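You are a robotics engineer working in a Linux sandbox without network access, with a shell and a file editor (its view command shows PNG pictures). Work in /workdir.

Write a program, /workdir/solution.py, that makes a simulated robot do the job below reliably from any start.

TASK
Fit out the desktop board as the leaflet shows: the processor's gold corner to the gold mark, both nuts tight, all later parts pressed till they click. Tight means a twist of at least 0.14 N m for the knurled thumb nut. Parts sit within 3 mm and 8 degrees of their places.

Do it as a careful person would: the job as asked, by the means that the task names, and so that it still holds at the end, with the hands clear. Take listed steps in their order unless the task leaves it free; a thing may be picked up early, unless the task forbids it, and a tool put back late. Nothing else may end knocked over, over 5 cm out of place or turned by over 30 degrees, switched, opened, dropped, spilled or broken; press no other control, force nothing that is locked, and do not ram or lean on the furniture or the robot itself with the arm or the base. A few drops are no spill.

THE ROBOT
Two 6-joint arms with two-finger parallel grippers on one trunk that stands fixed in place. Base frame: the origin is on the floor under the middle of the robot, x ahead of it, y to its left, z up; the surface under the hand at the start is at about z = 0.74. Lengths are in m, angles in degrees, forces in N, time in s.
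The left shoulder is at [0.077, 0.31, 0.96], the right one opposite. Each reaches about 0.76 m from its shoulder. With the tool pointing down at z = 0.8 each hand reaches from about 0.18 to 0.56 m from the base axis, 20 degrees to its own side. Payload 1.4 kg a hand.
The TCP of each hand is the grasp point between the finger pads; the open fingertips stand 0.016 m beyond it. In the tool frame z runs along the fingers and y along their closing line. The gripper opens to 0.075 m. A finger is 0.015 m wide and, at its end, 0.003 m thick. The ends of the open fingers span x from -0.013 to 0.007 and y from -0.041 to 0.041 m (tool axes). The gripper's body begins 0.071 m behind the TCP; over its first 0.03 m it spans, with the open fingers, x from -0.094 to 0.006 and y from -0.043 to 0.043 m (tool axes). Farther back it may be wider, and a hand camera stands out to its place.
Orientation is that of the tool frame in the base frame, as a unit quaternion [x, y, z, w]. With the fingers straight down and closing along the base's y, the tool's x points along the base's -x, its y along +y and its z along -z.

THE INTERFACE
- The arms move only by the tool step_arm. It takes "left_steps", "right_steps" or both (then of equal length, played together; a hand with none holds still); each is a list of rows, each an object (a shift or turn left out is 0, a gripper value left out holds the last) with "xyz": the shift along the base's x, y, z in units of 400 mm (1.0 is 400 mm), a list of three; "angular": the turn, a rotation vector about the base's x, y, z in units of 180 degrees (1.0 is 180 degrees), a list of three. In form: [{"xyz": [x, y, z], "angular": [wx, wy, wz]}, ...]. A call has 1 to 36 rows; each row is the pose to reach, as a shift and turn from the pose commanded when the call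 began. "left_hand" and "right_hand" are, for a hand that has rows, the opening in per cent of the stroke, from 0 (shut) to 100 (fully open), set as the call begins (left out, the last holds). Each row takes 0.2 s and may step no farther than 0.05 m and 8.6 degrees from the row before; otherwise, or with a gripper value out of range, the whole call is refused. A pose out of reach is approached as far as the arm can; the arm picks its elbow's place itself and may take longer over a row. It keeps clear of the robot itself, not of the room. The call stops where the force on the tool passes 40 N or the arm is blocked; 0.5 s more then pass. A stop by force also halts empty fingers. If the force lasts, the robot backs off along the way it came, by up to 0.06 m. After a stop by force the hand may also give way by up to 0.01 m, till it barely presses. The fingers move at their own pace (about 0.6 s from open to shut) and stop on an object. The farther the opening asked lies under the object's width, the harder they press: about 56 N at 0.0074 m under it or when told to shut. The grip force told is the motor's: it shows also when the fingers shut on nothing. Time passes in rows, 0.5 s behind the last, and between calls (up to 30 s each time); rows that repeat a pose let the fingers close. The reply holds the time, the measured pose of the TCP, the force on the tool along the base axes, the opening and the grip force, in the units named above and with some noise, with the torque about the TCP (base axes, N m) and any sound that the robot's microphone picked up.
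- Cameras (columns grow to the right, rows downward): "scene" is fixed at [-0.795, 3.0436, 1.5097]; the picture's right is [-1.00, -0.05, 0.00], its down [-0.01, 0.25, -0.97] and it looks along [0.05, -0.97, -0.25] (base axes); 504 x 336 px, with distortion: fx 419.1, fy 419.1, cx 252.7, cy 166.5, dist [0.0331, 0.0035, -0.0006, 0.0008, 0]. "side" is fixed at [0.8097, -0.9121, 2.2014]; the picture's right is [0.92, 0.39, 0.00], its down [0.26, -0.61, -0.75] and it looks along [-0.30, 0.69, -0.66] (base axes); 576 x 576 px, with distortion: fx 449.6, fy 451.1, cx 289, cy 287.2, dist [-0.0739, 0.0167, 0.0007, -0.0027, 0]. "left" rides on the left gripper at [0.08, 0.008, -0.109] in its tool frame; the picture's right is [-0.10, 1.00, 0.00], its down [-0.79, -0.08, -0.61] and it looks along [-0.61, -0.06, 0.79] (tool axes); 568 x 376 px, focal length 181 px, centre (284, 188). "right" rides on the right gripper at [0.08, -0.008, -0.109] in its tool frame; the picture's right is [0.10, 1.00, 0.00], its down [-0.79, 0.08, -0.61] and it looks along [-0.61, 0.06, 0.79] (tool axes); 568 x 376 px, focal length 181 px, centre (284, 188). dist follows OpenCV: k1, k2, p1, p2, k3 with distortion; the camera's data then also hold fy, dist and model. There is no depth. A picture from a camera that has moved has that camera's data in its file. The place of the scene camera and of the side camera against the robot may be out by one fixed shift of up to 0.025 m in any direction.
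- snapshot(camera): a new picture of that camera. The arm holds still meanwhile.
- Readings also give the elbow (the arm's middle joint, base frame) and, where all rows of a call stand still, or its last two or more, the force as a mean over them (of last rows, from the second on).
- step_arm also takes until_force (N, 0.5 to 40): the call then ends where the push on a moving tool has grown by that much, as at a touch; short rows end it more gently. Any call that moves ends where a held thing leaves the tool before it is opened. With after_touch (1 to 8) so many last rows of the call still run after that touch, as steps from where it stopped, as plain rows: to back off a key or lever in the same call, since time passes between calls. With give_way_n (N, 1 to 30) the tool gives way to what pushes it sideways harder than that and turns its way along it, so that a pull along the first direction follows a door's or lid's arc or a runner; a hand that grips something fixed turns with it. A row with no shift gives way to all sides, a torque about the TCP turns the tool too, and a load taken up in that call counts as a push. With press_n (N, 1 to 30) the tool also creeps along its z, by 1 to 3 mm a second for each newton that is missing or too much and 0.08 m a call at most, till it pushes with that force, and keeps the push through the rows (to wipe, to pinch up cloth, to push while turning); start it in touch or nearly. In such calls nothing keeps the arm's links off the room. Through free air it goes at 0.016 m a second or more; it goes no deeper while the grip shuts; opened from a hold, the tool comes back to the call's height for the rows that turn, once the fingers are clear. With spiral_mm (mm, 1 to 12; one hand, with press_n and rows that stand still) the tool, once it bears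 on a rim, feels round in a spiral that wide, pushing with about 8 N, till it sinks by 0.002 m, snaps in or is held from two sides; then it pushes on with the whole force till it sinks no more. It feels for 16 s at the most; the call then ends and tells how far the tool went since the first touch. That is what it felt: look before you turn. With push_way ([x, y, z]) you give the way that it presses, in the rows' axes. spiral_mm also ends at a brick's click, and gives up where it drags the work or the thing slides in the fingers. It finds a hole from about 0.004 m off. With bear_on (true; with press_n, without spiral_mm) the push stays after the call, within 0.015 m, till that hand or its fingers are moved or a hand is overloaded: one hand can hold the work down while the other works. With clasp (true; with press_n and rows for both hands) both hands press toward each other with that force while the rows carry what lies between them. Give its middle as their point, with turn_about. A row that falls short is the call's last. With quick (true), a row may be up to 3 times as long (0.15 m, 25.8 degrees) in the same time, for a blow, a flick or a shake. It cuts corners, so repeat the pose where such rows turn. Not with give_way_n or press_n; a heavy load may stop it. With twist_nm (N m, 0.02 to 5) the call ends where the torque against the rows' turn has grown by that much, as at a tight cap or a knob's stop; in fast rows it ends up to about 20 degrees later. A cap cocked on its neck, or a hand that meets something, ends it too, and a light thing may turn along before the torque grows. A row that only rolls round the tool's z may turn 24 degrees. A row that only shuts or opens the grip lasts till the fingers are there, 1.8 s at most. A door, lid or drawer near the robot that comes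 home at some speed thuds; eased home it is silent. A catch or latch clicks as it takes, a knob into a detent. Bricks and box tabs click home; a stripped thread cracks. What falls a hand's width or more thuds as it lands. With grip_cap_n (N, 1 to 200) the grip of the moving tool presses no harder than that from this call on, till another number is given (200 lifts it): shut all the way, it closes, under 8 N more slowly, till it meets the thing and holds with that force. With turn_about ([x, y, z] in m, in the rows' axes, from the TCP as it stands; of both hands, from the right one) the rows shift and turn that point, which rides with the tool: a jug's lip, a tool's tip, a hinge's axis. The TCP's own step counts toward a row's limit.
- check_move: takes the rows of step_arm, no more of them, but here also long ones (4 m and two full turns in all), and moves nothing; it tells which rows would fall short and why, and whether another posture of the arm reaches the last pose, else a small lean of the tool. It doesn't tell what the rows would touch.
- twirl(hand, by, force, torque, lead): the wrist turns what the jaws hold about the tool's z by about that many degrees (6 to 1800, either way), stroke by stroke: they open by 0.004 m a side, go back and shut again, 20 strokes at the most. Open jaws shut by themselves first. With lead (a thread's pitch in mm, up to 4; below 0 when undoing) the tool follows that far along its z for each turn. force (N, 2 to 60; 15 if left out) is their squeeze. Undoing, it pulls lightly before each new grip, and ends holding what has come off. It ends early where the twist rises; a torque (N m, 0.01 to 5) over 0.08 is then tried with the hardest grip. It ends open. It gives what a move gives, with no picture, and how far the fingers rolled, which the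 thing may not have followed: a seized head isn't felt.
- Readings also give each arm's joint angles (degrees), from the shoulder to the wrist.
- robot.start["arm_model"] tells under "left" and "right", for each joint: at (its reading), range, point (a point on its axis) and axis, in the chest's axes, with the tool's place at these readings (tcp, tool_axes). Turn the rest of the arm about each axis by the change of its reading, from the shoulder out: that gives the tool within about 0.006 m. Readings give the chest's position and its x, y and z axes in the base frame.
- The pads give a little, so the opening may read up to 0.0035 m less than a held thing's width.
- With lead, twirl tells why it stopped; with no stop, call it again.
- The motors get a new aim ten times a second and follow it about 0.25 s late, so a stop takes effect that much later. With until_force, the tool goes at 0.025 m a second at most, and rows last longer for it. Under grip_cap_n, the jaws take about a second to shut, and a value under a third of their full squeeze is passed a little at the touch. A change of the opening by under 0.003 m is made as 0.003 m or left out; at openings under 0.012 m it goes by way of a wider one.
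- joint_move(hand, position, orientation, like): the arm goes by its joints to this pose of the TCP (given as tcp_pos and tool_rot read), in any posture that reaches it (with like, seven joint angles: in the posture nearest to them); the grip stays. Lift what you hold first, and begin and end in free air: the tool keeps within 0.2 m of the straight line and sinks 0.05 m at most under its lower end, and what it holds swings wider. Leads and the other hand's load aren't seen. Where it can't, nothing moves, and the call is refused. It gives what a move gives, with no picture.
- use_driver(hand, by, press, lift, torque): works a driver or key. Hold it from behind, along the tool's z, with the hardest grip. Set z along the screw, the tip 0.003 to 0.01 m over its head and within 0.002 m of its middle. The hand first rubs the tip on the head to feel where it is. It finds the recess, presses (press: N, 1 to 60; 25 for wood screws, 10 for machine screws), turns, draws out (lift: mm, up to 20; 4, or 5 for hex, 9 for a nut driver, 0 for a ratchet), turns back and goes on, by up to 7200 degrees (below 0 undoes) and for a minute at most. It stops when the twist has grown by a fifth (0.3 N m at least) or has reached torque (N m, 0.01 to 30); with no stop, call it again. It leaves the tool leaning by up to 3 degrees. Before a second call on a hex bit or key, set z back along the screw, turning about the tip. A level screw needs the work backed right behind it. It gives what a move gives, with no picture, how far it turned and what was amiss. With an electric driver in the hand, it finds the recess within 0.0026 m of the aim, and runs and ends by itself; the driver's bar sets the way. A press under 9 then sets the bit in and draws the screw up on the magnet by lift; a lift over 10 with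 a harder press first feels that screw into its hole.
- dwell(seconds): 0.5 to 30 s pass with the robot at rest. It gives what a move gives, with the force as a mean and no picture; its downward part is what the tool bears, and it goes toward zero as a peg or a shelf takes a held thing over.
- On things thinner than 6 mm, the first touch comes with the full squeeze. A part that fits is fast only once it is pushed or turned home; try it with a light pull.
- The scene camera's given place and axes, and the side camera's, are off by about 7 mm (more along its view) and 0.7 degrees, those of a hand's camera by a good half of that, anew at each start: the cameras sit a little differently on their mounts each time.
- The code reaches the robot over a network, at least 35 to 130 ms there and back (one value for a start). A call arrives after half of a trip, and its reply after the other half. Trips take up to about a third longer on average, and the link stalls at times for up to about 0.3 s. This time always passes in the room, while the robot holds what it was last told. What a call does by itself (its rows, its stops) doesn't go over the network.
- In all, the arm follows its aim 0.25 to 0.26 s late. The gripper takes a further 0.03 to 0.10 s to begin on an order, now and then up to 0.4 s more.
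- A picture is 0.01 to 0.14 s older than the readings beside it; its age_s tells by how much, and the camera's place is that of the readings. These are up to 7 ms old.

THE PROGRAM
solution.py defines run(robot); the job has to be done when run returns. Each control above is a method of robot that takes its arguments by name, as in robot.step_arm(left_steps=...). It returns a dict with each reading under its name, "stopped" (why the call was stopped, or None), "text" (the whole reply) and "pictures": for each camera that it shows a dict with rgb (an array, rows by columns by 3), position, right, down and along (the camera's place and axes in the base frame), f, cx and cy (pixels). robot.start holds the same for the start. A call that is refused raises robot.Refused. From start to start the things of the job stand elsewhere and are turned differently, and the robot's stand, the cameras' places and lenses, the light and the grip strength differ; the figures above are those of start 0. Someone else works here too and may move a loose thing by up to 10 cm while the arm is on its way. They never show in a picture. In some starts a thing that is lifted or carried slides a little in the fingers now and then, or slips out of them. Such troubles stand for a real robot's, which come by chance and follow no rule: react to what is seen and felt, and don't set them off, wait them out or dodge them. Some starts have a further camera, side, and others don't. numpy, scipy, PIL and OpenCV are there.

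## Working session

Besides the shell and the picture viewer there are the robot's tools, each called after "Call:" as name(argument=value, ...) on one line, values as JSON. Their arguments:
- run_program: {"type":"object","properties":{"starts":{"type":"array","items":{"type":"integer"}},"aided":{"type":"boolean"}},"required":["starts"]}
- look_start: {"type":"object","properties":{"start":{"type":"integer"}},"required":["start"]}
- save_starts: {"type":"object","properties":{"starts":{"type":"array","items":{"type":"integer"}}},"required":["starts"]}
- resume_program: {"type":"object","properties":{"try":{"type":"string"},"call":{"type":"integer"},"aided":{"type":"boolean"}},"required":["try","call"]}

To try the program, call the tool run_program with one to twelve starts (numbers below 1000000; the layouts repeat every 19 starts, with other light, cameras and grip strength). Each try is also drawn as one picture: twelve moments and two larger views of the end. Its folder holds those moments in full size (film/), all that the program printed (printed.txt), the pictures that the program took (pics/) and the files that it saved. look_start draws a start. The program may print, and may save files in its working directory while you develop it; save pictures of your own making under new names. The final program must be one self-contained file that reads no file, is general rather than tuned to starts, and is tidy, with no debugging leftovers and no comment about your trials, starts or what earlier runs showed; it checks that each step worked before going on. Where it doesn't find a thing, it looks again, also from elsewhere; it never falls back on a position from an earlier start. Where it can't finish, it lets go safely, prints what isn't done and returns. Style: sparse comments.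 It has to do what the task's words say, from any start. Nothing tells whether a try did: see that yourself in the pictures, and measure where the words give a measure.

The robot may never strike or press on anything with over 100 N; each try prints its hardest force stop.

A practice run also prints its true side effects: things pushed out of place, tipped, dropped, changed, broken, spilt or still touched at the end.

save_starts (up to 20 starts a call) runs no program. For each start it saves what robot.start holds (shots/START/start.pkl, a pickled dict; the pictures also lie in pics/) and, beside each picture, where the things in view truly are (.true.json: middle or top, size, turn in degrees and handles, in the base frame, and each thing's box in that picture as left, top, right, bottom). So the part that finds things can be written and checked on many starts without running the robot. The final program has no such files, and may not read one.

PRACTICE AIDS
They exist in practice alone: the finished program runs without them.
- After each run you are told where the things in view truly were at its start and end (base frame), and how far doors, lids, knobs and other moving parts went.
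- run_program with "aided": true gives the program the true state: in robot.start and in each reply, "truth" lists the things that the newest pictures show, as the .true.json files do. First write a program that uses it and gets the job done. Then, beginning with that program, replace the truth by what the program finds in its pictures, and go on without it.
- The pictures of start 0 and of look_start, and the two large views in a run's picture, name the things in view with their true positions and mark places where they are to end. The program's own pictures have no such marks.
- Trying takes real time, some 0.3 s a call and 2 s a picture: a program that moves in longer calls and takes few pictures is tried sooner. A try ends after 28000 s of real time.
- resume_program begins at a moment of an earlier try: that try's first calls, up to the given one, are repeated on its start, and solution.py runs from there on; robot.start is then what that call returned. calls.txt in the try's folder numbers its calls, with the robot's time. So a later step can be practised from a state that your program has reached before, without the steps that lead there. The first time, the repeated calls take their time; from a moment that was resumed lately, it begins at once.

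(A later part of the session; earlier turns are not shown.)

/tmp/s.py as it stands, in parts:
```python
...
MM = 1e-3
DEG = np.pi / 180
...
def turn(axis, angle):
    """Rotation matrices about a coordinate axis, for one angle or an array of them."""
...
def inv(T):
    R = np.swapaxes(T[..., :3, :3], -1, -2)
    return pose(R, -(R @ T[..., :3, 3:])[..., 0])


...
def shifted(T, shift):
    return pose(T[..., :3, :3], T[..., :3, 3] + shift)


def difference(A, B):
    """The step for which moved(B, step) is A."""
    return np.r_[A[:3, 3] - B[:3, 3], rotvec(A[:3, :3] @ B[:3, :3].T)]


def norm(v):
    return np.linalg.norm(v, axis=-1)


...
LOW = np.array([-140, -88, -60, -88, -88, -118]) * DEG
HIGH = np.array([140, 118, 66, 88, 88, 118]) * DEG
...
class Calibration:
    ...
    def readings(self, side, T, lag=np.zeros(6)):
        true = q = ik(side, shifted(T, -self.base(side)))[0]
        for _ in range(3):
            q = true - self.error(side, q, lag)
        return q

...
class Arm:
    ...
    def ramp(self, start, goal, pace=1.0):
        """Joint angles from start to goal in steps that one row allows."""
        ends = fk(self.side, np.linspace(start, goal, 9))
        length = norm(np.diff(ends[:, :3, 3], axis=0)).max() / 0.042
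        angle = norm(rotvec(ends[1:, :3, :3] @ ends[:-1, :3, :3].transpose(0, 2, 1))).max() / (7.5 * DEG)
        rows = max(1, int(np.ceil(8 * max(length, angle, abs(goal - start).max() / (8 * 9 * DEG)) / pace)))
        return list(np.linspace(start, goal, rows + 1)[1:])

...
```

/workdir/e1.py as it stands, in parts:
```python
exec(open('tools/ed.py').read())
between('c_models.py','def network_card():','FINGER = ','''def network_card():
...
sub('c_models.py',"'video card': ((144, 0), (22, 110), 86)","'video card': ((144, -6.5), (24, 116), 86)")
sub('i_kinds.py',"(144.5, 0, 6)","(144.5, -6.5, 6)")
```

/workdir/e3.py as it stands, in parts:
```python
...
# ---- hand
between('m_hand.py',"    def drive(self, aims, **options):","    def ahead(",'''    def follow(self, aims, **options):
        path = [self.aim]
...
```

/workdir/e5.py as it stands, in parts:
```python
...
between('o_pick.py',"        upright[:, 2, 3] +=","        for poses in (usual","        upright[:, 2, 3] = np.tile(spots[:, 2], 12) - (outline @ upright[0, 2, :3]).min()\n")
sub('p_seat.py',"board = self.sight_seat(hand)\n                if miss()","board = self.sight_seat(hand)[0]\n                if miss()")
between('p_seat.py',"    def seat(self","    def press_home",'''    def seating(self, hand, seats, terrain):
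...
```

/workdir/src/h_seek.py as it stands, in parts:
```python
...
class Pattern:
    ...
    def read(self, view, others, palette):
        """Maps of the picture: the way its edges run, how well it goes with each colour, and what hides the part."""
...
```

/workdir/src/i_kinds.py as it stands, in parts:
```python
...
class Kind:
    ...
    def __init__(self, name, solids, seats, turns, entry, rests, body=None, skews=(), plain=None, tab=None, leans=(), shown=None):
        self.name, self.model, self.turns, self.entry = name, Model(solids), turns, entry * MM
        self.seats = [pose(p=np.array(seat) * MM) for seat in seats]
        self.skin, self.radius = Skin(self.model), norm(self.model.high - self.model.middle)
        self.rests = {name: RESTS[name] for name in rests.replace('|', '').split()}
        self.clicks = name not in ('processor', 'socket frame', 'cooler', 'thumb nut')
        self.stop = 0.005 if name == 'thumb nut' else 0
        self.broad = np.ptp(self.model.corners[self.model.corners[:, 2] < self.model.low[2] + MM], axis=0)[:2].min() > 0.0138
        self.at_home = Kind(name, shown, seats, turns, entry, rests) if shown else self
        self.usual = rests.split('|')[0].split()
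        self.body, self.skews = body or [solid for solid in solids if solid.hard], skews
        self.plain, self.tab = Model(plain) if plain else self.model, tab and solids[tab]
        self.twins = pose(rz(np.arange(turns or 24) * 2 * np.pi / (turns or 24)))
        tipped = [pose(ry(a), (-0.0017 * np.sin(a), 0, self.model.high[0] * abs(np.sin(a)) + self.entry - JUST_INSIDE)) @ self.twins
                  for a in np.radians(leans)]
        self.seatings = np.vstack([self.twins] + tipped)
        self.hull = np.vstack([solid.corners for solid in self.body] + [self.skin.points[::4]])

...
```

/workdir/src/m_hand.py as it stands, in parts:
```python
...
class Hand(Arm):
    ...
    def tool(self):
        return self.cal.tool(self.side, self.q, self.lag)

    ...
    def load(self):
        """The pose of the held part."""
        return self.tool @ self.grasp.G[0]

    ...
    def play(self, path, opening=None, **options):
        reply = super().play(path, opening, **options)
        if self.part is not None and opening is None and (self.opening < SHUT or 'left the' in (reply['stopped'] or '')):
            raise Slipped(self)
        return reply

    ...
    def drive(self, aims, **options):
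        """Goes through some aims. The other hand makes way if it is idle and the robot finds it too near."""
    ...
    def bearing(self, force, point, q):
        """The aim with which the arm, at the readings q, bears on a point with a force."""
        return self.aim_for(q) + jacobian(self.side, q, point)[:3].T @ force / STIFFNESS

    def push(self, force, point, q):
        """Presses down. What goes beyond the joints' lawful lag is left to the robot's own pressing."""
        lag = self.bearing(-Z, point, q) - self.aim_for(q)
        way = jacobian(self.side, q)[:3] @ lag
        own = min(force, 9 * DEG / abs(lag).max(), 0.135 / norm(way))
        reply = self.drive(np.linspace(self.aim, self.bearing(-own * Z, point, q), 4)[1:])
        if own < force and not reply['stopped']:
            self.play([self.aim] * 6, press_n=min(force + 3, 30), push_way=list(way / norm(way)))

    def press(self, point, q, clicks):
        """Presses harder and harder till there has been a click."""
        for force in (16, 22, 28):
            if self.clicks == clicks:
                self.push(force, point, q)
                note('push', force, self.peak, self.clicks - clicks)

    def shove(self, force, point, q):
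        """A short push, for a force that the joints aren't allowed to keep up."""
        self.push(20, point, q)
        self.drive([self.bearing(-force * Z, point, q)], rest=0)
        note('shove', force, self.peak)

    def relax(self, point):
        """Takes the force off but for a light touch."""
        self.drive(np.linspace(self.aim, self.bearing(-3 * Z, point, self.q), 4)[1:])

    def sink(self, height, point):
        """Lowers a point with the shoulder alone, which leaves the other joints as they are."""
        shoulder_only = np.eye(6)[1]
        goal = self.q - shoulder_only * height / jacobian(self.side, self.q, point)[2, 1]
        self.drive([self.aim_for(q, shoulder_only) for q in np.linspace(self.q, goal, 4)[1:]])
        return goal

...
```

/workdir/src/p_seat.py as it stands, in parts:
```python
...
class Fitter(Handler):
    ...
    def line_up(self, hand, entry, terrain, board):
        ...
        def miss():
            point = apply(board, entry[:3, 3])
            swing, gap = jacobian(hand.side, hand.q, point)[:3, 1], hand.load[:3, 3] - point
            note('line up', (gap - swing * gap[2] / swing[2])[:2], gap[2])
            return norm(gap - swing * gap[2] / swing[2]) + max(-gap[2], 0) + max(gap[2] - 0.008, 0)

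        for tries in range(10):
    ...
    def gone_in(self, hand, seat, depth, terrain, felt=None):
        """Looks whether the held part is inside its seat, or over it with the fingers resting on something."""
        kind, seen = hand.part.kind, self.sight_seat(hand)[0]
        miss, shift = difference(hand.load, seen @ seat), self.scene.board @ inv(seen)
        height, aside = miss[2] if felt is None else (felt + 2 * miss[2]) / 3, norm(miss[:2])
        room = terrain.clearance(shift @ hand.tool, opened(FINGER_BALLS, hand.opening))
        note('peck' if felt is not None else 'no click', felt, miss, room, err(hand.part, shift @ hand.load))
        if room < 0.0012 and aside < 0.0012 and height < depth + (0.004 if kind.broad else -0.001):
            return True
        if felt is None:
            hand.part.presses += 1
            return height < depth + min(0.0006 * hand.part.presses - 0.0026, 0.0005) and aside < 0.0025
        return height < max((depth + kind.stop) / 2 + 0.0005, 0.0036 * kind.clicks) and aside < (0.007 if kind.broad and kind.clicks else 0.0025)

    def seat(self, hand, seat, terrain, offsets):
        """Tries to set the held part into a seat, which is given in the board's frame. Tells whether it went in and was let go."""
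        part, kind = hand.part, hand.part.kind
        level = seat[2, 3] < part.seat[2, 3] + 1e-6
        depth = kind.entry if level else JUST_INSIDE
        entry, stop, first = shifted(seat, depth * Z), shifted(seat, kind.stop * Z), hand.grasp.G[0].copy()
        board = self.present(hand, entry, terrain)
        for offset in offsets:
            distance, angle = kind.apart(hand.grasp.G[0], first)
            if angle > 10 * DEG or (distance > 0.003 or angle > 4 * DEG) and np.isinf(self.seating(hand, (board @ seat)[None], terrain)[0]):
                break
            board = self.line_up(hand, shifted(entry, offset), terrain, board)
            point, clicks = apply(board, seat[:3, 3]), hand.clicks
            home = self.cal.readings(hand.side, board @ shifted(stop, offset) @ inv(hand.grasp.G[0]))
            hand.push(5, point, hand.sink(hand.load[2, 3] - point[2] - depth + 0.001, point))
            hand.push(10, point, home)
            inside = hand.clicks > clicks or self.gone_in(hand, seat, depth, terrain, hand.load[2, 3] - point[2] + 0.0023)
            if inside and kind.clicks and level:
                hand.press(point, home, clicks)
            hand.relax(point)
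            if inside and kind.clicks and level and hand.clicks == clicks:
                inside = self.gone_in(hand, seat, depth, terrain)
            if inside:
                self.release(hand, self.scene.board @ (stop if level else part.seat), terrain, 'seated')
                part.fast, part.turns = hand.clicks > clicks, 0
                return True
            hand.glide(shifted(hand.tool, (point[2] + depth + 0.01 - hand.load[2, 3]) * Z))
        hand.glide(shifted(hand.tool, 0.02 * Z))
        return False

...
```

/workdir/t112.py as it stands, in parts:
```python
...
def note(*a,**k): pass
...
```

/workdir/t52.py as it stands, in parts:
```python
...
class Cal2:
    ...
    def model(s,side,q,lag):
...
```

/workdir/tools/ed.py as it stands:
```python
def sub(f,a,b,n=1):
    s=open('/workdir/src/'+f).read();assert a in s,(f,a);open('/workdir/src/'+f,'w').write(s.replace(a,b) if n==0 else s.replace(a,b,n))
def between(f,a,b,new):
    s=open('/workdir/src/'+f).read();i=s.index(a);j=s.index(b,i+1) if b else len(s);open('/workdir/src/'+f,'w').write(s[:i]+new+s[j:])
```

View /workdir/v/a.png

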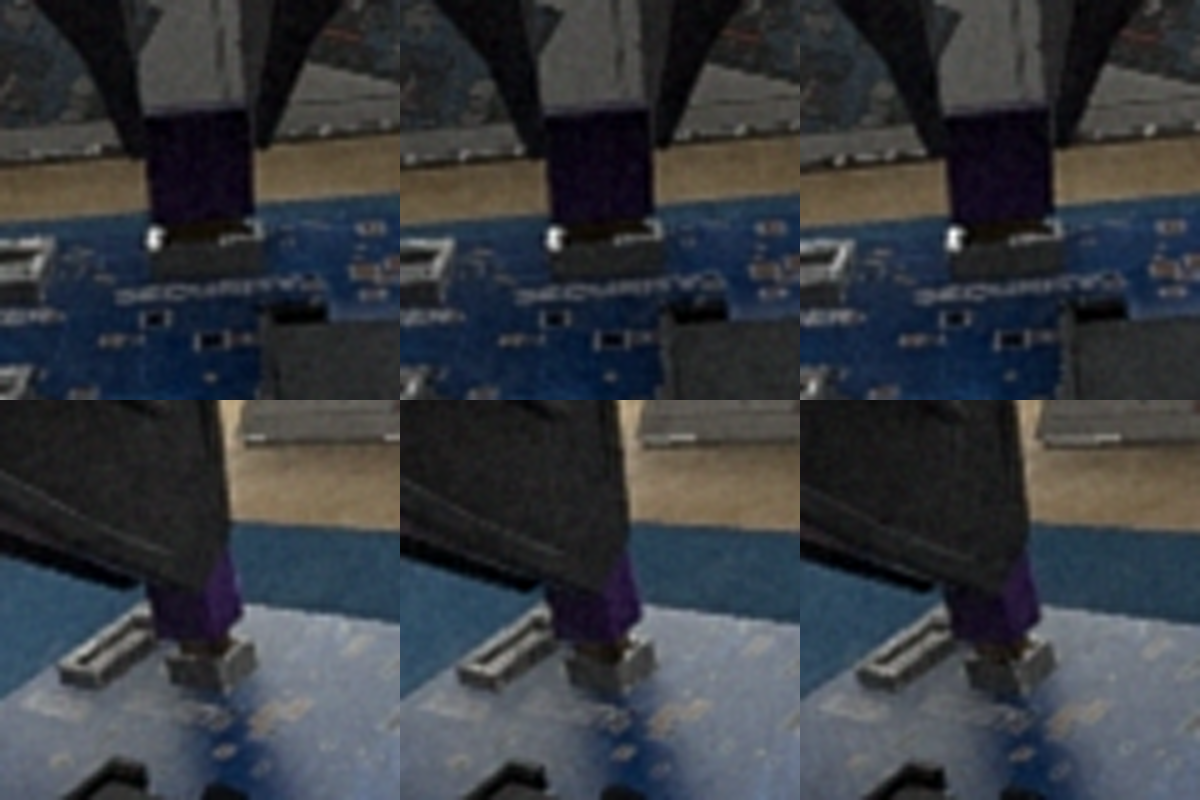

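```bash
cd /workdir; cp -r src dev/src_c19a; cat > /tmp/e.py <<'EOF'
exec(open('tools/ed.py').read())
between('m_hand.py','    def push(self, force, point, q):','    def relax(self, point):','''    def push(self, force, point, q):
        """Bears down lightly."""
        self.drive(np.linspace(self.aim, self.bearing(-force * Z, point, q), 4)[1:])

    def press(self, forces, point, q, clicks):
        """Presses harder and harder till there has been a click, each time briefly, as the joints may not lag for long."""
        for force in forces:
            if self.clicks == clicks:
                hard, light = np.clip([self.bearing(-f * Z, point, q) for f in (force, 8)], LOW - 1.5 * DEG, HIGH + 1.5 * DEG)
                reply = self.play(self.ramp(self.aim, hard, 2.8) + [hard] * 2 + self.ramp(hard, light, 2.8), rest=1, quick=True)
                note('push', force, self.peak, self.clicks - clicks)
                if reply['stopped']:
                    self.push(8, point, q)

''')
sub('p_seat.py','''            home = self.cal.readings(hand.side, board @ shifted(stop, offset) @ inv(hand.grasp.G[0]))
            hand.push(5, point, hand.sink(hand.load[2, 3] - point[2] - depth + 0.001, point))
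''','''            touch = hand.sink(hand.load[2, 3] - point[2] - depth + 0.001, point)
            home = self.cal.readings(hand.side, shifted(self.cal.tool(hand.side, touch), (kind.stop + 0.001 - depth) * Z))
            hand.push(5, point, touch)
''')
sub('p_seat.py','hand.press(point, home, clicks)\n            hand.relax','hand.press((17, 24, 31), point, home, clicks)\n            hand.relax')
sub('p_seat.py','''        hand.press(point, home, clicks)
        for force in (35, 42):
            if hand.clicks == clicks:
                hand.shove(force, point, home)
''','''        hand.press((17, 25, 32, 38, 44), point, home, clicks)
''')
sub('p_seat.py','''            note('line up', (gap - swing * gap[2] / swing[2])[:2], gap[2])
            return norm(gap - swing * gap[2] / swing[2]) + max(-gap[2], 0) + max(gap[2] - 0.008, 0)
''','''            turn = difference(hand.load, board @ entry)[3:]
            askew = max(abs(turn[2]) * hand.part.kind.foot - 0.0006, 0) + 0.012 * max(norm(turn[:2]) - 2 * DEG, 0)
            note('line up', (gap - swing * gap[2] / swing[2])[:2], gap[2], askew)
            return norm(gap - swing * gap[2] / swing[2]) + max(-gap[2], 0) + max(gap[2] - 0.008, 0) + askew
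''')
sub('i_kinds.py','''        self.broad = np.ptp(self.model.corners[self.model.corners[:, 2] < self.model.low[2] + MM], axis=0)[:2].min() > 0.0138
''','''        sole = np.ptp(self.model.corners[self.model.corners[:, 2] < self.model.low[2] + MM], axis=0)[:2]
        self.broad, self.foot = sole.min() > 0.0138, sole.max() / 2 * bool(turns)
''')
sub('p_seat.py','''and aside < (0.007 if kind.broad and kind.clicks else 0.0025)''','''and aside < (0.0025 + kind.clicks * (0.0017 + 0.003 * kind.broad))''')
EOF
python3 /tmp/e.py; grep -n "press_n\|shove" src/*.py; cat src/d_track.py src/h_seek.py | head -290
```

```text
src/f_arm.py:88:            if reply['stopped'] or 'press_n' in options:

# ---------------------------------------------------------------- fitting a model to pictures

class View:
    """One picture of a hand camera with the state of its arm."""

    def __init__(self, side, rgb, q, lag, opening):
        self.side, self.pixels, self.q, self.lag, self.opening = side, rgb, q, lag, opening
        self.camera = self.tool = self.doubt = self.board = self.other = self.backdrop = self.strange = None
        self.hand = []
        self.gain = np.ones(3, np.float32)
        self.blocked = np.zeros((HEIGHT, WIDTH), np.uint8)

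    def crop(self, frame):
        return self.pixels[frame[1]:frame[3], frame[0]:frame[2]].astype(np.float32) / self.gain


def sample(image, points):
    flat = points.reshape(len(points), -1, 2).astype(np.float32)
    values = cv2.remap(image, flat[..., 0], flat[..., 1], cv2.INTER_LINEAR, borderMode=cv2.BORDER_REPLICATE)
    return values.reshape(points.shape[:-1] + image.shape[2:])


def surroundings(real, cover, scale=1.0):
    """The picture with the covered pixels filled in from around them."""
    known = cv2.erode((cover < 0.01).astype(np.float32), np.ones((2 * int(scale + 1) + 1,) * 2))
    total, weight = 1e-6 * real.mean((0, 1)), 1e-6
    for sigma, share in ((2.5 * scale, 1), (8 * scale, 0.02)):
        total = total + share * blur(real * known[..., None], sigma)
        weight = weight + share * blur(known, sigma)[..., None]
    return total / weight


def tint(colours, face, zoom, behind, real, usable):
    """Draws the face colours toward those in the picture."""
    rows = face.ravel()
    fine = lambda image: cv2.resize(image, face.shape[::-1], interpolation=cv2.INTER_NEAREST)
    area = np.bincount(rows, fine(usable.astype(np.float32)).ravel(), len(colours))[:, None] / zoom ** 2
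    fitted = colours.copy()
    for _ in range(3):
        miss = (real - blur(shrink(fitted[face], zoom) + behind, 0.6)) * usable[..., None]
        sums = np.stack([np.bincount(rows, fine(miss[..., c].copy()).ravel(), len(colours)) for c in range(3)], 1)
        fitted[1:] += ((1.3 * sums / zoom ** 2 + 1.5 * (colours - fitted)) / (area + 3))[1:]
    return fitted


class Edges:
    """Points on the visible edges of a model, each with its likeliest offsets in the picture."""

    STEP, HALF = 0.5, 6

    def __init__(self, view, model, T, others, reach, scale=1.0, adapt=False):
        self.camera, self.count = view.camera, 0
        frame = window(view.camera, apply(T, model.corners), reach + 6 * scale)
        if min(frame[2] - frame[0], frame[3] - frame[1]) < 8:
            return
        zoom = 3 if (frame[2] - frame[0]) * (frame[3] - frame[1]) < 16000 else 2
        colours, face, near, owner = render([(model, T)] + others, view.camera, frame, zoom)
        real, cover = view.crop(frame), shrink(owner >= 0, zoom)
        behind = (1 - cover)[..., None] * surroundings(real, cover, scale)
        if adapt:
            colours = tint(colours, face, zoom, behind, real, view.blocked[frame[1]:frame[3], frame[0]:frame[2]] == 0)
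        expected = blur(shrink(colours[face], zoom) + behind, 0.8 * scale)
        real = blur(real, 0.8 * np.sqrt(scale ** 2 - 0.6))
        kernel = np.ones((2 * zoom + 1,) * 2)
        own, rest = [cv2.dilate(near * mask, kernel)[zoom // 2::zoom, zoom // 2::zoom] for mask in (owner == 0, owner > 0)]
        usable = (own > 0) & (rest < own * 1.002) & (view.blocked[frame[1]:frame[3], frame[0]:frame[2]] == 0)
        usable[:3], usable[-3:], usable[:, :3], usable[:, -3:] = False, False, False, False
        at, normals = self.strongest(expected, usable, scale, 500)
        self.count = len(at)
        if self.count:
            self.pixels, self.normals, self.scale = at + frame[:2], normals, scale
            depth = 1 / own[at[:, 1].astype(int), at[:, 0].astype(int)]
            self.points = apply(inv(T), view.camera[:3, 3] + rays(view.camera, self.pixels) * depth[:, None])
            self.blur = 0.0003 * FOCAL / depth
            self.match(expected, real, at, reach)

    @staticmethod
    def strongest(image, usable, scale, most):
        gx, gy = [cv2.Scharr(image, cv2.CV_32F, *d) / 32 for d in ((1, 0), (0, 1))]
        xx, yy, xy = (gx * gx).sum(2), (gy * gy).sum(2), (gx * gy).sum(2)
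        strength = np.sqrt(xx + yy) * scale / np.sqrt(abs(image.mean(2)) + 20)
        v, u = np.random.default_rng(0).permutation(np.argwhere(usable & (strength > 0.55)))[:12 * most].T
        at = np.c_[u, v].astype(float)
        if not len(at):
            return at, at
        angle = 0.5 * np.arctan2(2 * xy[v, u], xx[v, u] - yy[v, u])
        normals = np.c_[np.cos(angle), np.sin(angle)]
        keep = np.flatnonzero((strength[v, u] >= sample(strength, at + normals)) &
                              (strength[v, u] >= sample(strength, at - normals)))[:most]
        return at[keep], normals[keep]

    def match(self, expected, real, at, reach):
        step = self.STEP * self.scale
        n = int(np.ceil(reach / step)) + 1
        along = self.normals[:, ::-1] * (1, -1) * self.scale

        def profiles(image, half):
            line = at[:, None] + self.normals[:, None] * (np.arange(-half, half + 1) * step)[:, None]
            return sum(sample(image, line + k * along[:, None]) for k in (-1, 0, 1)) / 3

        weights = np.exp(-0.5 * (np.arange(-self.HALF, self.HALF + 1) / 3.2) ** 2).astype(np.float32)
        weights /= weights.sum()
        want = profiles(expected, self.HALF).transpose(0, 2, 1)
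        seen = np.lib.stride_tricks.sliding_window_view(profiles(real, self.HALF + n), len(weights), 1)
        want, seen = want - (want @ weights)[..., None], seen - (seen @ weights)[..., None]
        power = ((want ** 2) @ weights).sum(1)[:, None]
        score = np.einsum('nck,nsck->ns', want * weights, seen) / np.sqrt(
            power * (((seen ** 2) @ weights).sum(2) + 0.06 * power + 6))
        left, middle, right = score[:, :-2], score[:, 1:-1], score[:, 2:]
        peaks = np.where((middle >= left) & (middle > right), middle, 0)
        offsets = (np.arange(1 - n, n) + 0.5 * (right - left) / np.maximum(2 * middle - left - right, 1e-6)) * step
        best = np.argsort(-peaks, 1)[:, :3]
        self.offsets = np.take_along_axis(offsets, best, 1)
        self.quality = np.clip((np.take_along_axis(peaks, best, 1) - 0.4) / 0.5, 0, 1) ** 2

    def linearise(self, T):
        """Present offsets of the points, and their change with a step of the model."""
        world = apply(T, self.points)
        local = (world - self.camera[:3, 3]) @ self.camera[:3, :3]
        ray = local[:, :2] / local[:, 2:]
        slope = np.c_[self.normals, -(self.normals * ray).sum(1)] * FOCAL / local[:, 2:] @ self.camera[:3, :3].T
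        offsets = ((ray * FOCAL + CENTRE - self.pixels) * self.normals).sum(1)
        return offsets, np.c_[slope, np.cross(world - T[:3, 3], slope)]


class Fit:
    """The pose that best fits the edges, its covariance, and the share of edges that agree.

    slack: the share by which a thing's apparent size may deceive about its distance."""

    def __init__(self, model, prior, covariance, views, others=(), rounds=(1, 1), start=None, slack=0.0):
        self.T, self.covariance = (prior if start is None else start), covariance
        self.information, self.share, self.count = np.zeros((6, 6)), 0.0, 0
        for k, scale in enumerate(rounds):
            reach = scale * (6 if k == 0 or scale > 1 else 3)
            sets = [Edges(v, model, self.T, list(others(v) if callable(others) else others), reach, scale,
                          scale == 1 and (k > 0 or len(rounds) == 1)) for v in views]
            sets = [e for e in sets if e.count]
            if not sets:
                return
            self.solve(sets, prior, block_diag(np.linalg.inv(covariance), np.eye(len(sets))), scale, reach / 2, slack)

    def solve(self, sets, prior, precision, scale, width, slack):
        offsets, quality = np.vstack([e.offsets for e in sets]), np.vstack([e.quality for e in sets])
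        sights, depths = [slack * (apply(self.T, e.points.mean(0)) - e.camera[:3, 3]) for e in sets], np.zeros(len(sets))
        least = np.concatenate([e.blur for e in sets])
        for sigma in np.maximum(np.r_[np.geomspace(width, 0.45 * scale, 6), [0.45 * scale] * 2][:, None], least):
            now, slopes = zip(*[e.linearise(shifted(self.T, depth * sight)) for e, depth, sight in zip(sets, depths, sights)])
            J = np.c_[np.vstack(slopes), block_diag(*[J[:, :3] @ sight[:, None] for J, sight in zip(slopes, sights)])]
            error = offsets - np.concatenate(now)[:, None]
            likely = quality * np.exp(-0.5 * (error / sigma[:, None]) ** 2)
            likely /= likely.sum(1, keepdims=True) + 0.15
            weight = likely.sum(1)
            noise = (2.2 * sigma) ** 2
            information = (J.T * (weight / noise)) @ J
            covariance = np.linalg.inv(information + precision)
            step = covariance @ (J.T @ ((likely * error).sum(1) / noise) + precision @ np.r_[difference(prior, self.T), -depths])
            self.T, depths = moved(self.T, step[:6]), depths + step[6:]
        self.information, self.covariance = information[:6, :6], covariance[:6, :6]
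        self.share, self.count = weight.mean() * 1.15, weight.sum()



# ---------------------------------------------------------------- finding a part's pose from a rough guess

class Pattern:
    """What a part looks like in one view, for rating many poses near a given one."""

    def __init__(self, kind, T, view, others, reach):
        self.kind, self.camera, self.count = kind, view.camera, 0
        self.frame = frame = window(view.camera, apply(T, kind.model.corners), reach)
        if min(frame[2] - frame[0], frame[3] - frame[1]) < 12:
            return
        colours, face, near, _ = render([(kind.plain, T)], view.camera, frame)
        colours[0] = 400
        drawn = blur(shrink(colours[face], 2), 0.7)
        at, normals = Edges.strongest(drawn, np.ones(drawn.shape[:2], bool), 1, 200)
        if len(at) < 8:
            return
        depth = 1 / np.maximum(cv2.dilate(near, np.ones((7, 7)))[2 * at[:, 1].astype(int), 2 * at[:, 0].astype(int)], 1)
        edges = apply(inv(T), view.camera[:3, 3] + rays(view.camera, at + frame[:2]) * depth[:, None])
        doubled = np.c_[normals[:, 0] ** 2 - normals[:, 1] ** 2, 2 * normals[:, 0] * normals[:, 1]]
        weights = 1 / (np.exp(-norm(at[:, None] - at) ** 2 / 60) * (1.2 + doubled @ doubled.T)).sum(1) ** 0.7
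        self.doubled, self.count = np.float32(doubled * weights[:, None] / weights.sum()), len(at)
        inside = np.argwhere(cv2.erode(np.uint8(face > 0), np.ones((3, 3))))
        inside = np.random.default_rng(0).permutation(inside if len(inside) else np.argwhere(face > 0))[:80]
        faces = apply(inv(T), view.camera[:3, 3] + rays(view.camera, (inside[:, ::-1] - 0.5) / 2 + frame[:2]) / near[tuple(inside.T)][:, None])
        self.points = np.float32(np.vstack([edges, faces]).T)
        palette, self.shades = np.unique(kind.plain.colours[face[tuple(inside.T)] - 1], axis=0, return_inverse=True)
        self.read(view, others, palette)

    def read(self, view, others, palette):
        """Maps of the picture: the way its edges run, how well it goes with each colour, and what hides the part."""
        image, frame = view.crop(self.frame), self.frame
        gx, gy = [cv2.Scharr(blur(np.sqrt(image + 8), 0.7), cv2.CV_32F, *d) / 32 for d in ((1, 0), (0, 1))]
        xx, yy, xy = (gx * gx).sum(2), (gy * gy).sum(2), (gx * gy).sum(2)
        ways = np.dstack([xx - yy, 2 * xy]) / (xx + yy + 0.06)[..., None]
        seen = tones(blur(image, 0.6))
        alike = np.array([np.exp(likeness(seen, 0.8 * colour, 0.7, 0.35, 0.1) / 2) for colour in palette])
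        alike -= alike.mean((1, 2), keepdims=True)
        front = render(others, view.camera, frame, 1)[2] + 1000 * np.float32(view.blocked[frame[1]:frame[3], frame[0]:frame[2]])
        border = ((1, 1), (1, 1))
        self.ways = [np.pad(w, border + ((0, 0),)) for w in (1.5 * blur(ways, 1.8), ways)]
        self.alike, self.front = np.pad(alike, ((0, 0),) + border), np.pad(front, border)

    def rate(self, poses, fine):
        """How well the edges and colours agree, and the share of the edges that is in sight."""
        M, n = np.float32(inv(self.camera) @ poses), self.count
        local = M[:, :3, :3] @ self.points + M[:, :3, 3:]
        near = 1 / np.maximum(local[:, 2], 0.004)
        u, v = [np.clip(local[:, k] * near * FOCAL + np.float32(CENTRE[k] - self.frame[k] + 1.5), 0,
                        self.front.shape[1 - k] - 1).astype(np.int32) for k in (0, 1)]
        shown = self.front[v, u] < near * 1.005
        edges = np.einsum('pnk,nk->pn', self.ways[fine][v[:, :n], u[:, :n]], self.doubled)
        colours = self.alike[self.shades.ravel(), v[:, n:], u[:, n:]] * shown[:, n:]
        return np.array([(edges * shown[:, :n]).sum(1) + colours.mean(1) / 2, shown[:, :n] @ norm(self.doubled)])


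def seek(kind, prior, narrow, wide, views, others):
    """The best fit of a part's pose. It most likely lies within the narrow covariance, else within the wide one.

    The fit's look tells how well it agrees with what is in sight, and seen how much of the part that is."""
    root, chance = np.linalg.cholesky(wide), np.random.default_rng(0)
    place = lambda steps: pose(rotmat(steps @ root[3:].T) @ prior[:3, :3], prior[:3, 3] + steps @ root[:3].T)
    corners = kind.model.boxes.reshape(-1, 3)[::1 + len(kind.model.boxes) // 3]
    pixels = lambda poses: np.hstack([project(v.camera, apply(poses, corners)) for v in views])
    motion = (pixels(place(np.eye(6))) - pixels(prior[None])).reshape(6, -1)
    metric = 2 * motion @ motion.T / motion.shape[1]
    patterns = [Pattern(kind, prior, v, others(v), min(6 + 2 * np.sqrt(np.trace(metric)), 40)) for v in views]
    rated = lambda poses, fine: np.array([np.zeros((2, len(poses)))] + [p.rate(poses, fine) for p in patterns if p.count])

    def rate(steps, fine):
        agreement, seen = rated(place(steps), fine).sum(0) / len(views)
        return agreement - 0.25 * seen - 0.006 * (steps ** 2).sum(1)

    def distinct(steps, scores, apart, count):
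        kept = []
        while len(kept) < count and np.isfinite(scores.max()):
            kept.append(scores.argmax())
            gaps = steps - steps[kept[-1]]
            scores = np.where(((gaps @ metric) * gaps).sum(1) < apart ** 2, -np.inf, scores)
        return steps[kept]

    steps = chance.normal(size=(1200, 6)) * np.linspace(0, 1.5, 1200)[:, None]
    steps = distinct(steps, rate(steps, 0), 2, 30)
    for size, fine, count in ((1.3, 0, 30), (1, 0, 16), (0.7, 1, 16), (0.5, 1, 10), (0.35, 1, 10)):
        shakes = chance.normal(size=(len(steps), 20, 6)) @ np.linalg.cholesky(np.linalg.inv(metric / size ** 2 + 6 * np.eye(6))).T
        tries = steps[:, None] + shakes * np.minimum(np.arange(20) / 10, 1)[:, None]
        scores = rate(tries.reshape(-1, 6), fine).reshape(len(steps), -1)
        steps = distinct(tries[np.arange(len(steps)), scores.argmax(1)], scores.max(1), 1.2, count)
    scores = rate(steps, 1)
    fits = [Fit(kind.model, prior, wide, views, others, (1, 1), T, 0.015) for T in place(steps[scores > scores.max() - 0.08][:2])]
    fits.append(Fit(kind.model, prior, narrow, views, others, (1, 1), None, 0.015))
    for fit in fits:
        agreement, seen = rated(fit.T[None], 1)[..., 0].T
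        fit.look, fit.seen, fit.surprise = agreement.sum() / (seen.sum() + 0.08), seen.max(), fit is not fits[-1]
        fit.worth = rate(np.linalg.solve(root, difference(fit.T, prior))[None], 1)[0] + fit.share / 3 - 0.09 * fit.surprise
        fit.sure = fit.look > 0.33 and fit.look + fit.share / 2 > 0.72 + 0.1 * fit.surprise and fit.seen > 0.15
    return max(fits, key=lambda f: f.worth)


def dot_up(kind, T, views, others):
    """The buzzer's pose, turned end for end if the pictures show its dot on the other end. Other parts stay as they are."""
    vote, model = 0, kind.model
    rings = np.array([r * rz(a * 30 * DEG)[0] for r in (0, 0.001, 0.002, 0.0042) for a in range(12)])
    for view, end in itertools.product(views * (kind.name == 'buzzer'), (1, -1)):
        points = apply(T, rings + model.middle + end * (model.high[2] - model.middle[2]) * Z)
        back, frame = view.camera[:3, 3] - points[0], window(view.camera, points, 2)
        facing = end * T[:3, 2] @ back / norm(back)
        if facing > 0.4 and in_sight(view, points, view.blocked).all():
            u, v = np.round(project(view.camera, points) - frame[:2]).astype(int).T
            if render(others(view), view.camera, frame, 1)[2][v, u].max() < 1 / apply(inv(view.camera), points)[:, 2].min():
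                grey = view.crop(frame).mean(2)[v, u]
                vote += end * facing * np.clip(np.log(grey[:36].max() / np.median(grey[36:]) / 1.45), -0.2, 0.3)
                note('dot', end, facing, grey[:36].max(), np.median(grey[36:]))
    return T @ pose(rx(np.pi), 2 * model.middle) if vote < -0.04 else T
```

```bash
cd /workdir; grep -h "^15[3-7] " runs/042_start76/notes.txt | cut -c1-260; cat t116.py; cat tools/dev.py; python3 t116.py 042_start76 left 153 158
```

```text
154 367s in hand 0.94/0.88/1.0! [ 3.2  0.2  6.6 -0.1 -5.4  1.3]
154 367s next [4.39] 4.39 False
155 372s !! stopped in row 22 (left hand): the force on the tool passed its limit at 40 N (the readings are from after the stop)
157 374s STUCK the left arm met something on its way
exec(open('/workdir/tools/dev.py').read())
run,side,a,b=sys.argv[1],sys.argv[2],int(sys.argv[3]),int(sys.argv[4]);S,L,R=logs(run,a,b);T0=None
N={}
for l in open(glob.glob('runs/%s*'%run)[0]+'/notes.txt'):
    c=int(l.split()[0]) if l[0].isdigit() else 0
    if a<=c<=b and l.split()[2] in('line','peck','no','board'): N.setdefault(c,[]).append(' '.join(l.split()[2:]).replace('[ ','[')[:58])
for n,name,kw,r in L:
    if a<=n<=b:
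        if side+'_tcp_pos' in r:
            q=read_angles(r,side);T=fk(side,q);T0=T if T0 is None else T0
            print(n,(q/DEG).round(1),mmdeg(difference(T,T0)).round(1),np.round(r[side+'_ft_force']),*N.get(n,[])[-1:])
        elif n in N: print(n,'   ',' | '.join(x for x in N[n] if not x.startswith('board')),[x for x in N[n] if x.startswith('board')][:1])
exec(open('/workdir/tools/base.py').read());exec(open('/workdir/src/z_dev.py').read())
def note(*a,view=None,show=()):
    if a[0]!='run': print(' '.join(fmt(x) for x in a))
class NoRobot:
    start=None;Refused=Exception
def job_of(run,name='state'): return resume(NoRobot(),glob.glob('runs/%s*'%run)[0]+'/%s.pkl'%name)
def put(hand,T,opening=None):
    hand.q=hand.aim=hand.cal.readings(hand.side,T)
    if opening is not None: hand.opening=opening
def synth(job,camera,extra=()):
    th=job.scene.around()+list(extra)
    for h in job.hands.values():
        th+=[(fingers(h.opening),h.tool),(palm(h.opening),h.tool)]+([(h.part.model,h.load)] if h.part else [])
    th=[(m,T) for m,T in th if apply(inv(camera)@T,m.corners)[:,2].min()>0.003 or m is BOARD]
    c,f,n,o=render(th,camera,(0,0,568,376),1);c[0]=MAT
    return np.clip(c[f],0,255).astype(np.uint8)[::-1,::-1].copy()
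def view_of(d):
    v=View.__new__(View);v.__dict__.update(d);v.pixels=cv2.imdecode(d['pixels'],1);v.blocked=np.zeros((HEIGHT,WIDTH),np.uint8)
    v.hand=[(fingers(v.opening),v.tool),(fingers(v.other[1]),v.other[0])];return v
153 [ -1.9  29.2  23.7  33.3 -59.  -61.6] [0. 0. 0. 0. 0. 0.] [-0.  2.  4.]
155 [-20.7  71.8 -57.2  39.7   8.5 -19.2] [267.8 -40.  -79.7  67.  -60.9 -30.6] [12. -6. -3.]
156 [-20.7  71.2 -56.6  38.6   8.3 -19.2] [270.8 -41.4 -74.9  66.9 -61.9 -29.9] [ 8. -4. -2.]
157 [-20.7  70.9 -55.7  38.1   8.4 -19.2] [269.9 -41.3 -76.4  67.  -61.8 -29.9] [-8.  3. -1.]
158 [-11.5  31.5  25.3  -5.1   4.  -11.2] [ 124.2   85.1 -104.    68.5  -62.3  -29.9] [-1. -2.  3.]
```

```bash
cd /workdir; grep -h "!! \|STUCK" runs/042_*/notes.txt | sed -E 's/^[0-9]+ [0-9]+s //; s/[0-9.-]+/N/g' | cut -c1-150 | sort | uniq -c | sort -rn | head -30; cat src/g_terrain.py; sed -n 1,200p src/j_scene.py
```

```text
     65 !! heard: snap
      6 !! stopped in row N (left hand): the arm was blocked (hand on something outside)
      5 STUCK the right arm finds no free way
      5 !! stopped in row N (left hand): the force on the tool passed its limit at N N (the readings are from after the stop)
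      4 !! stopped in row N (left hand): the arm was blocked
      3 STUCK there is no way to get the buzzer to its place
      3 STUCK the video card lies out of reach
      3 !! stopped in row N (right hand): the held thing left the tool
      3 !! stopped (left hand): the force on the tool passed its limit at N N (the readings are from after the stop)
      3 !! right hand out of reach, approached as far as the arm can: row N (row N: the arm can't take that pose from this posture; short by N m and N degrees
      2 STUCK the right arm met something on its way
      2 STUCK the left arm met something on its way
      2 STUCK the buzzer could not be picked up
      2 !! stopped in row N (right hand): the force on the tool passed its limit at N N (the readings are from after the stop)
      2 !! heard: snap | stopped in row N (left hand): the arm was blocked
      2 !! heard: pop
      1 STUCK there is no way to get the start button to its place
      1 STUCK there is no way to get the security module to its place
      1 STUCK there is no way to get the network card to its place
      1 STUCK the wireless module could not be picked up
      1 STUCK the video card could not be picked up
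      1 STUCK the start button could not be picked up
      1 STUCK the buzzer was not found
      1 !! stopped in row N (right hand): the arm was blocked
      1 !! right hand out of reach, approached as far as the arm can: row N (row N: the arm would meet the other arm; short by N m and N degrees)
      1 !! left hand out of reach, approached as far as the arm can: row N (row N: the arm would meet the other arm; short by N m and N degrees)
      1 !! left hand out of reach, approached as far as the arm can: row N (row N: the arm is stretched; short by N m and N degrees) | stopped in row N (left 
      1 !! left hand out of reach, approached as far as the arm can: row N (row N: the arm can't take that pose from this posture; short by N m and N degrees)
      1 !! left hand out of reach, approached as far as the arm can: row N (row N: joint N at its end (N is at the shoulder); short by N m and N degrees)
      1 !! heard: thud | stopped in row N (right hand): the held thing left the tool


# ---------------------------------------------------------------- room for the hands

class Terrain:
    """The height of everything on the table and of the robot's trunk, and how far points are from it."""

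    CORNER, PITCH, SHAPE = np.array([0.08, -0.8]), 0.0015, (620, 1040)
    RADII = np.array([0, 1.5, 3, 4.5, 7.5, 12, 18, 24, 33, 45]) * MM

    def __init__(self, things, level=TABLE_Z):
        height = np.full(self.SHAPE, level, np.float32)
        bodies = [apply(T, s.corners) for model, T in things for s in model.solids if s.hard] + [s.corners for s in TRUNK]
        for corners in sorted(bodies, key=lambda c: c[:, 2].max()):
            if corners[:, 2].max() > level:
                outline = cv2.convexHull(np.round((corners[:, 1::-1] - self.CORNER[::-1]) / self.PITCH * 16).astype(np.int32))
                cv2.fillConvexPoly(height, outline, float(corners[:, 2].max()), shift=4)
        levels = [height]
        for step in np.round(np.diff(self.RADII) / self.PITCH).astype(int):
            levels.append(cv2.dilate(levels[-1], cv2.getStructuringElement(cv2.MORPH_ELLIPSE, (2 * step + 1,) * 2)))
        self.levels = np.stack(levels, -1)
        self.reach = np.r_[0, (self.RADII[1:] + self.RADII[:-1]) / 2].astype(np.float32)

    def height(self, points, level=0):
        cells = np.clip(np.round((points[..., :2] - self.CORNER) / self.PITCH).astype(int), 0, np.subtract(self.SHAPE, 1))
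        return self.levels[cells[..., 0], cells[..., 1], level]

    def distance(self, points):
        """Negative within things."""
        if points.size > 300000:
            return np.concatenate([self.distance(half) for half in np.array_split(points, 2)])
        above = points[..., 2:].astype(np.float32) - self.height(points, slice(None))
        beside = np.hypot(self.reach, np.maximum(above, 0)).min(-1)
        return np.where(above[..., 0] < 0, above[..., 0], np.minimum(beside, self.RADII[-1]))

    def clearance(self, poses, balls):
        """The least distance of balls, given as x, y, z and radius, at each of the poses."""
        return (self.distance(apply(poses, balls[..., :3])) - balls[..., 3]).min(-1)

    def headroom(self, poses, balls):
        """As clearance, but allowing for things that lie on the table unknown."""
        points = apply(poses, balls[..., :3])
        return (np.minimum(self.distance(points), points[..., 2] - TABLE_Z - 0.025) - balls[..., 3]).min(-1)


def finger_outline():
    """Points on both shut fingers from the tips upward, then more on their edges."""
    z, back, inner, outer = np.array(FINGER)[::-1].T
    points = []
    for k, level in enumerate((15.5, 11, 7, 2, -4, -12, -21, -31, -42, -54, -8, -16.5, -26, -36.5, -48)):
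        rear = np.interp(level, z, back)
        for x in np.linspace(rear, 5.5, 3 + int(-rear / 22) if k < 10 else 2):
            for y in (np.interp(level, z, inner), np.interp(level, z, outer))[7 < level < 15:]:
                points += [(x, s * y, level, level < 0) for s in (1, -1)]
    return np.array(points) * MM


def body_outline():
    """The gripper's body, the camera with its bracket, and the wrist."""
    points = [(x, y, -71, 0) for x in np.linspace(-94, 6, 6) for y in np.linspace(-43, 43, 5)]
    points += [(x, y, -101, 0) for x in (-94, -44, 6) for y in (-44, 0, 44)]
    points += [(87, 0, -118, 19), (62, 0, -133, 10), (35, 0, -149, 10), (8, 0, -160, 14)]
    points += [(-44 + 24 * np.cos(a), 24 * np.sin(a), z, 16) for a in np.arange(6) * np.pi / 3 for z in (-125, -165, -200)]
    return np.array(points) * MM


LINK_RADIUS = 0.05
FINGER_BALLS, BODY_BALLS = finger_outline(), body_outline()
SLIDER_BALLS = MM * np.array([(x, y, z, 0) for x in (-78, -50, -22, 6) for y in (-26, 26) for z in (-62, -76)])


def opened(balls, opening):
    return balls + np.sign(balls) * (0, 0.5, 0, 0) * np.asarray(opening)[..., None, None]


def hand_balls(opening):
    return np.vstack([opened(FINGER_BALLS, opening), opened(SLIDER_BALLS, opening), BODY_BALLS])


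def hand_distance(points, opening, slack=0):
    """How far points in the tool frame are from the fingers, which may open by slack, and from the rest of the hand."""
    x, y, z = np.moveaxis(points, -1, 0) / np.float32(MM)
    y = abs(y)
    gap = y - opening / MM / 2
    outer = np.maximum(5.3 - 0.18 * z, 2.5 - 0.41 * z) + slack / MM / 2
    finger = np.max([x - 5.5, 0.66 * z - 0.75 * x - 14.9, z - 15, -76 - z, -gap, gap - outer], 0)
    body = np.max([x - 14, -94 - x, np.minimum(y - 44, gap - 26 - slack / MM / 2), z + 60, -230 - z], 0)
    camera = np.max([x - 106, -x, y - 20, z + 99, -175 - z], 0)
    return finger * MM, np.minimum(body, camera) * MM


def link_balls(side, q):
    """Balls of LINK_RADIUS along the upper arm and the forearm."""
    origins = chain(side, q)[1]
    return np.stack([origins[..., j, :] * (1 - t) + origins[..., j + 1, :] * t
                     for j in (1, 2) for t in (0.25, 0.5, 0.75, 1)] + [origins[..., 4, :]], -2)


# ---------------------------------------------------------------- what lies where

class Scene:
    def __init__(self, board, kinds, views):
        self.board, self.views = board, list(views)
        self.parts = [Part(kind, k) for kind in kinds for k in range(len(kind.seats))]
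        self.yaws = np.arctan2(board[1, 0], board[0, 0]) + np.arange(-16, 16.1, 1) * DEG
        self.pads, self.walls = [], []
        self.find_ground()

    def things(self, but=()):
        return [(p.model, p.T) for p in self.parts if p.T is not None and p.state != 'held' and p not in but]

    def around(self, but=()):
        return [(BOARD, self.board)] + self.pads + self.things(but)

    def terrain(self, but=()):
        return Terrain(self.around(but) + self.walls)

    def loose(self, but):
        """The room beside the parts that a touch would shift or topple."""
        return Terrain(self.things([p for p in self.parts if p is but or p.state == 'seated']), 0)

    def covered(self, view):
        return view.blocked | outline_mask(view.camera, bodies_of([(BOARD, self.board)] + view.hand + self.walls), 1)

    def backdrop(self, view):
        """The pixels that show the hand, the board or what is beyond the table."""
        if view.backdrop is None:
            sight = rays(view.camera, np.stack(np.indices((HEIGHT, WIDTH), np.float32)[::-1], -1))
            ground = view.camera[:3, 3] + sight * ((TABLE_Z - view.camera[2, 3]) / np.minimum(sight[..., 2:], -1e-6))
            ground = (ground - self.board[:3, 3]) @ self.board[:3, :2]
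            within = lambda low, high: ((ground > low) & (ground < high)).all(-1)
            pads = outline_mask(view.camera, bodies_of(self.pads))
            rim = np.ones((5, 5))
            zones = (within(self.mat[0] - 0.008, self.mat[1] + 0.008) & (cv2.erode(pads, rim) == 0), cv2.dilate(pads, rim) > 0,
                     ~within(self.mat[0] + 0.008, self.mat[1] - 0.008) & (cv2.erode(pads, rim) == 0))
            view.strange = strangeness(view, zones)
            view.backdrop = self.covered(view) | ~within(*self.table)
        return view.backdrop

    def hider(self, but=()):
        bodies, masks = bodies_of(self.things(but)), {}

        def hidden(view):
            if view not in masks:
                masks[view] = self.backdrop(view) | outline_mask(view.camera, bodies, 1)
            return masks[view]
        return hidden

    def grounds(self, views):
        """A chart of some views, with how much the mat, a pad and the bare table show at each place of it."""
        chart = Chart(views, TABLE_Z + 0.003, self.covered)
        seen = [tones(v.crop((0, 0, WIDTH, HEIGHT))) for v in views]
        mat, pink = [chart.blend([np.float32(likeness(s, colour * 0.9, 0.35, 0.2) > -4) for s in seen]) for colour in GROUNDS[:2]]
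        return chart, mat, pink, [np.clip((-s[..., 2] - 0.135) / 0.06, -1, 1) for s in seen]

    def find_pad(self, k, views, grounds):
        """Finds the rack on the left or the pad on the right, and with it the parts that come on it."""
        (chart, mat, pink, wood), model = grounds, (RACK, PAD)[k]
        local = (chart.points - self.board[:3, 3]) @ self.board[:3, :2]
        inside = ((local > self.mat[0] - 0.012) & (local < self.mat[1] + 0.012)).all(-1) & ((local[..., 1] < 0) == k)
        votes = np.where(inside, pink, 0) - mat - np.maximum(chart.blend(wood), 0)
        guesses = [best_place(chart, votes, self.yaws, [(*np.c_[model.low, model.high][:2], 1)])] + [T for _, T in self.pads[k:k + 1]]
        covariance = spread(np.array([4, 4, 0.05]), np.array([0.05, 0.05, 1.5]))
        clear = clearest(views, guesses[-1][:3, 3], 0.1, self.covered, 3)
        T = max((Fit(model, T, covariance, clear, lambda v: v.hand, (2, 1, 1)) for T in guesses), key=lambda f: f.share * f.count).T
        self.pads[k:k + 1] = [(model, T)]
        self.floor = Terrain([(BOARD, self.board)] + self.pads)
        for part in self.parts:
            if part.state == 'home' and part.home[0] == k:
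                part.T = T @ pose(p=np.array(part.home[1]) * MM)

    def find_ground(self):
        """Finds the mat, the two pads on it and the leaflet behind."""
        chart, mat, _, wood = grounds = self.grounds(self.views)
        local = (chart.points - self.board[:3, 3]) @ self.board[:3, :2]
        on_mat = morph(mat > 0.6, cv2.MORPH_OPEN, 0.008) & (abs(local) < (0.3, 0.5)).all(-1)
        low, high = self.mat = np.percentile(local[on_mat], (0.3, 99.7), axis=0)
        for k in (0, 1):
            self.find_pad(k, self.views, grounds)
        bodies = bodies_of(self.things())
        votes = np.maximum(chart.blend(wood, [outline_mask(v.camera, bodies, 3) for v in self.views]), 2 * mat - 1)
        votes *= (local[..., 0] > 0.125) & (abs(local[..., 1]) < 0.36)
        edge = [((-0.012, 0.05), (-0.235, 0.235), 1), ((0, 0.05), (-0.21, 0.21), -1)]
        self.walls.append((LEAFLET, best_place(chart, votes, self.yaws, edge)))
        self.table = low - (0.03, 0.03), high + (0.16, 0.012)
        self.on_table = ((local > self.table[0]) & (local < self.table[1])).all(-1)

    def level(self, places):
        return self.floor.height(places)

    def settle(self, kind, T):
        """Lets a part sink and tip till it rests on what lies under it."""
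        for _ in range(2):
            points, middle = apply(T, kind.hull), apply(T, kind.model.middle)
            slopes = np.c_[np.ones(len(points)), (points - middle)[:, 1::-1] * (1, -1)]
            step = linprog((1, 0, 0), -slopes, points[:, 2] - self.level(points), bounds=[(None, None)] + [(-0.2, 0.2)] * 2).x
            T = pose(rotmat([*step[1:], 0]), middle + step[0] * Z) @ shifted(T, -middle)
        return T

    def search(self, kind, views, place, reach, hidden, most=1):
        """The likeliest poses of a part within reach of a place, each with its score and the share of it that agrees."""
        views = clearest(views, place, kind.radius, hidden, 3)
        match = Match(kind.skin, views, place, 1.5 * kind.radius + reach, hidden)
        step = max(0.004, kind.radius / 5)
        offsets = np.arange(-int(reach / step), int(reach / step) + 1) * step
        at = place + np.array(list(itertools.product(offsets, offsets, [0])))
        at[:, 2] = np.minimum(self.level(at), TABLE_Z + 0.005)
        starts, odds, found = [], [], []
        for rest in kind.rests:
            turns = kind.turns if rest in ('up', 'down') else 1
            yaws = np.arange(0, 2 * np.pi / turns - 0.01, np.pi / 8) if turns else np.zeros(1)
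            poses = kind.lying(rest, yaws[:, None], at)
            score = match.rate(poses.reshape(-1, 4, 4))[0].reshape(len(yaws), -1)
            best = np.argsort(-score.max(1))[:4 + 2 * most]
            starts.append(poses[best, score.argmax(1)[best]])
            odds += [1 if rest in kind.usual else 0.8] * len(best)
        poses, scores = match.climb(np.vstack(starts), step / 2, np.pi / 16)
        for k in np.argsort(-scores * odds):
            if len(found) < most and all(kind.apart(poses[k], f[0])[1] > 25 * DEG for f in found):
                (score,), (area,) = match.rate(poses[[k]])
                (wider,), (wide_area,) = match.rate(poses[[k]], 1.35)
                score = (score - max(0, wider - score + 0.2 * (wide_area - area))) * odds[k]
                found.append((poses[k], score, score / (area + 0.05 * kind.radius ** 2)))
        return found

    def blobs(self, views, hidden):
        """The places on the table that show something unknown, each with its size, and how well each place is seen."""
        chart = Chart(views, TABLE_Z + 0.01, hidden)
        strange = chart.blend([v.strange for v in views]) * self.on_table
        return peaks(blur(strange, 1) > 0.45, chart, 0.0022, 0.009), chart

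    def unexplained(self, views):
        """The places on the mat that show something unknown, or that no view shows well."""
        found, chart = self.blobs(views, self.hider())
        local = (chart.points - self.board[:3, 3]) @ self.board[:3, :2]
        free = self.terrain().height(chart.points) < TABLE_Z + 0.012
        unseen = (chart.seen < 0.08) & free & ((local > self.mat[0]) & (local < self.mat[1])).all(-1) & (abs(local) > 0.13).any(-1)
        gaps = peaks(unseen, chart, 0.007, 0.06)
        return [place for place, size in found if size > 0.004][:5] + [place for place, _ in gaps][:4]

    def review(self, views, but):
        """Checks the loose parts that these views show well, and looks for those that have been moved."""
        moved_parts = []
        for part in self.parts:
            if views and part is not but and part.state == 'loose' and part.T is not None:
                hidden, view = self.hider([part]), views[0]
                if sharpness(view, part.middle) > 0.4 and in_sight(view, apply(part.T, part.kind.hull), hidden(view)).all():
                    if self.search(part.kind, views, part.middle, 0.006, hidden)[0][2] < 0.1:
                        moved_parts.append(part)
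        for part in moved_parts:
            note('gone', part.kind.name, part.middle)
            part.lose(part.middle)
        if views and any(part.T is None for part in self.parts):
            self.find([part for part in self.parts if part.T is None], views, 0.3)

    def find(self, parts, views, least=0.15):
        """Looks for parts all over the table. What explains the most is taken first."""
        for part in parts:
            part.T, part.trust = None, 0
        hidden, found = self.hider(), []
        for place, size in self.blobs(views, hidden)[0]:
            for kind in {p.kind: 0 for p in parts}:
                sizes = np.sort(kind.model.high - kind.model.low)
                if size > 0.12 * sizes[1]:
                    found.append((kind, *self.search(kind, views, place, 0.005 + 0.25 * kind.radius, hidden)[0], None))
        while found:
            best = max(found, key=lambda f: f[2] * max(f[3], 0))
            found = [f for f in found if f is not best]
            kind, T, score, share, judged = best
            place = apply(T, kind.model.middle)
            waiting = [p for p in parts if p.kind is kind and p.T is None and all(norm(place - d) > 0.012 for d in p.decoys)]
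            if share < least or not waiting:
                continue
            if judged is hidden:
                waiting[0].T, waiting[0].trust = T, share
                hidden = self.hider()
            elif all(norm(place - p.middle) > 0.4 * (kind.radius + p.kind.radius) or p.state == 'held'
                     for p in self.parts if p.T is not None):
                found.append((kind, *self.search(kind, views, place, 0.004, hidden)[0], hidden))
```

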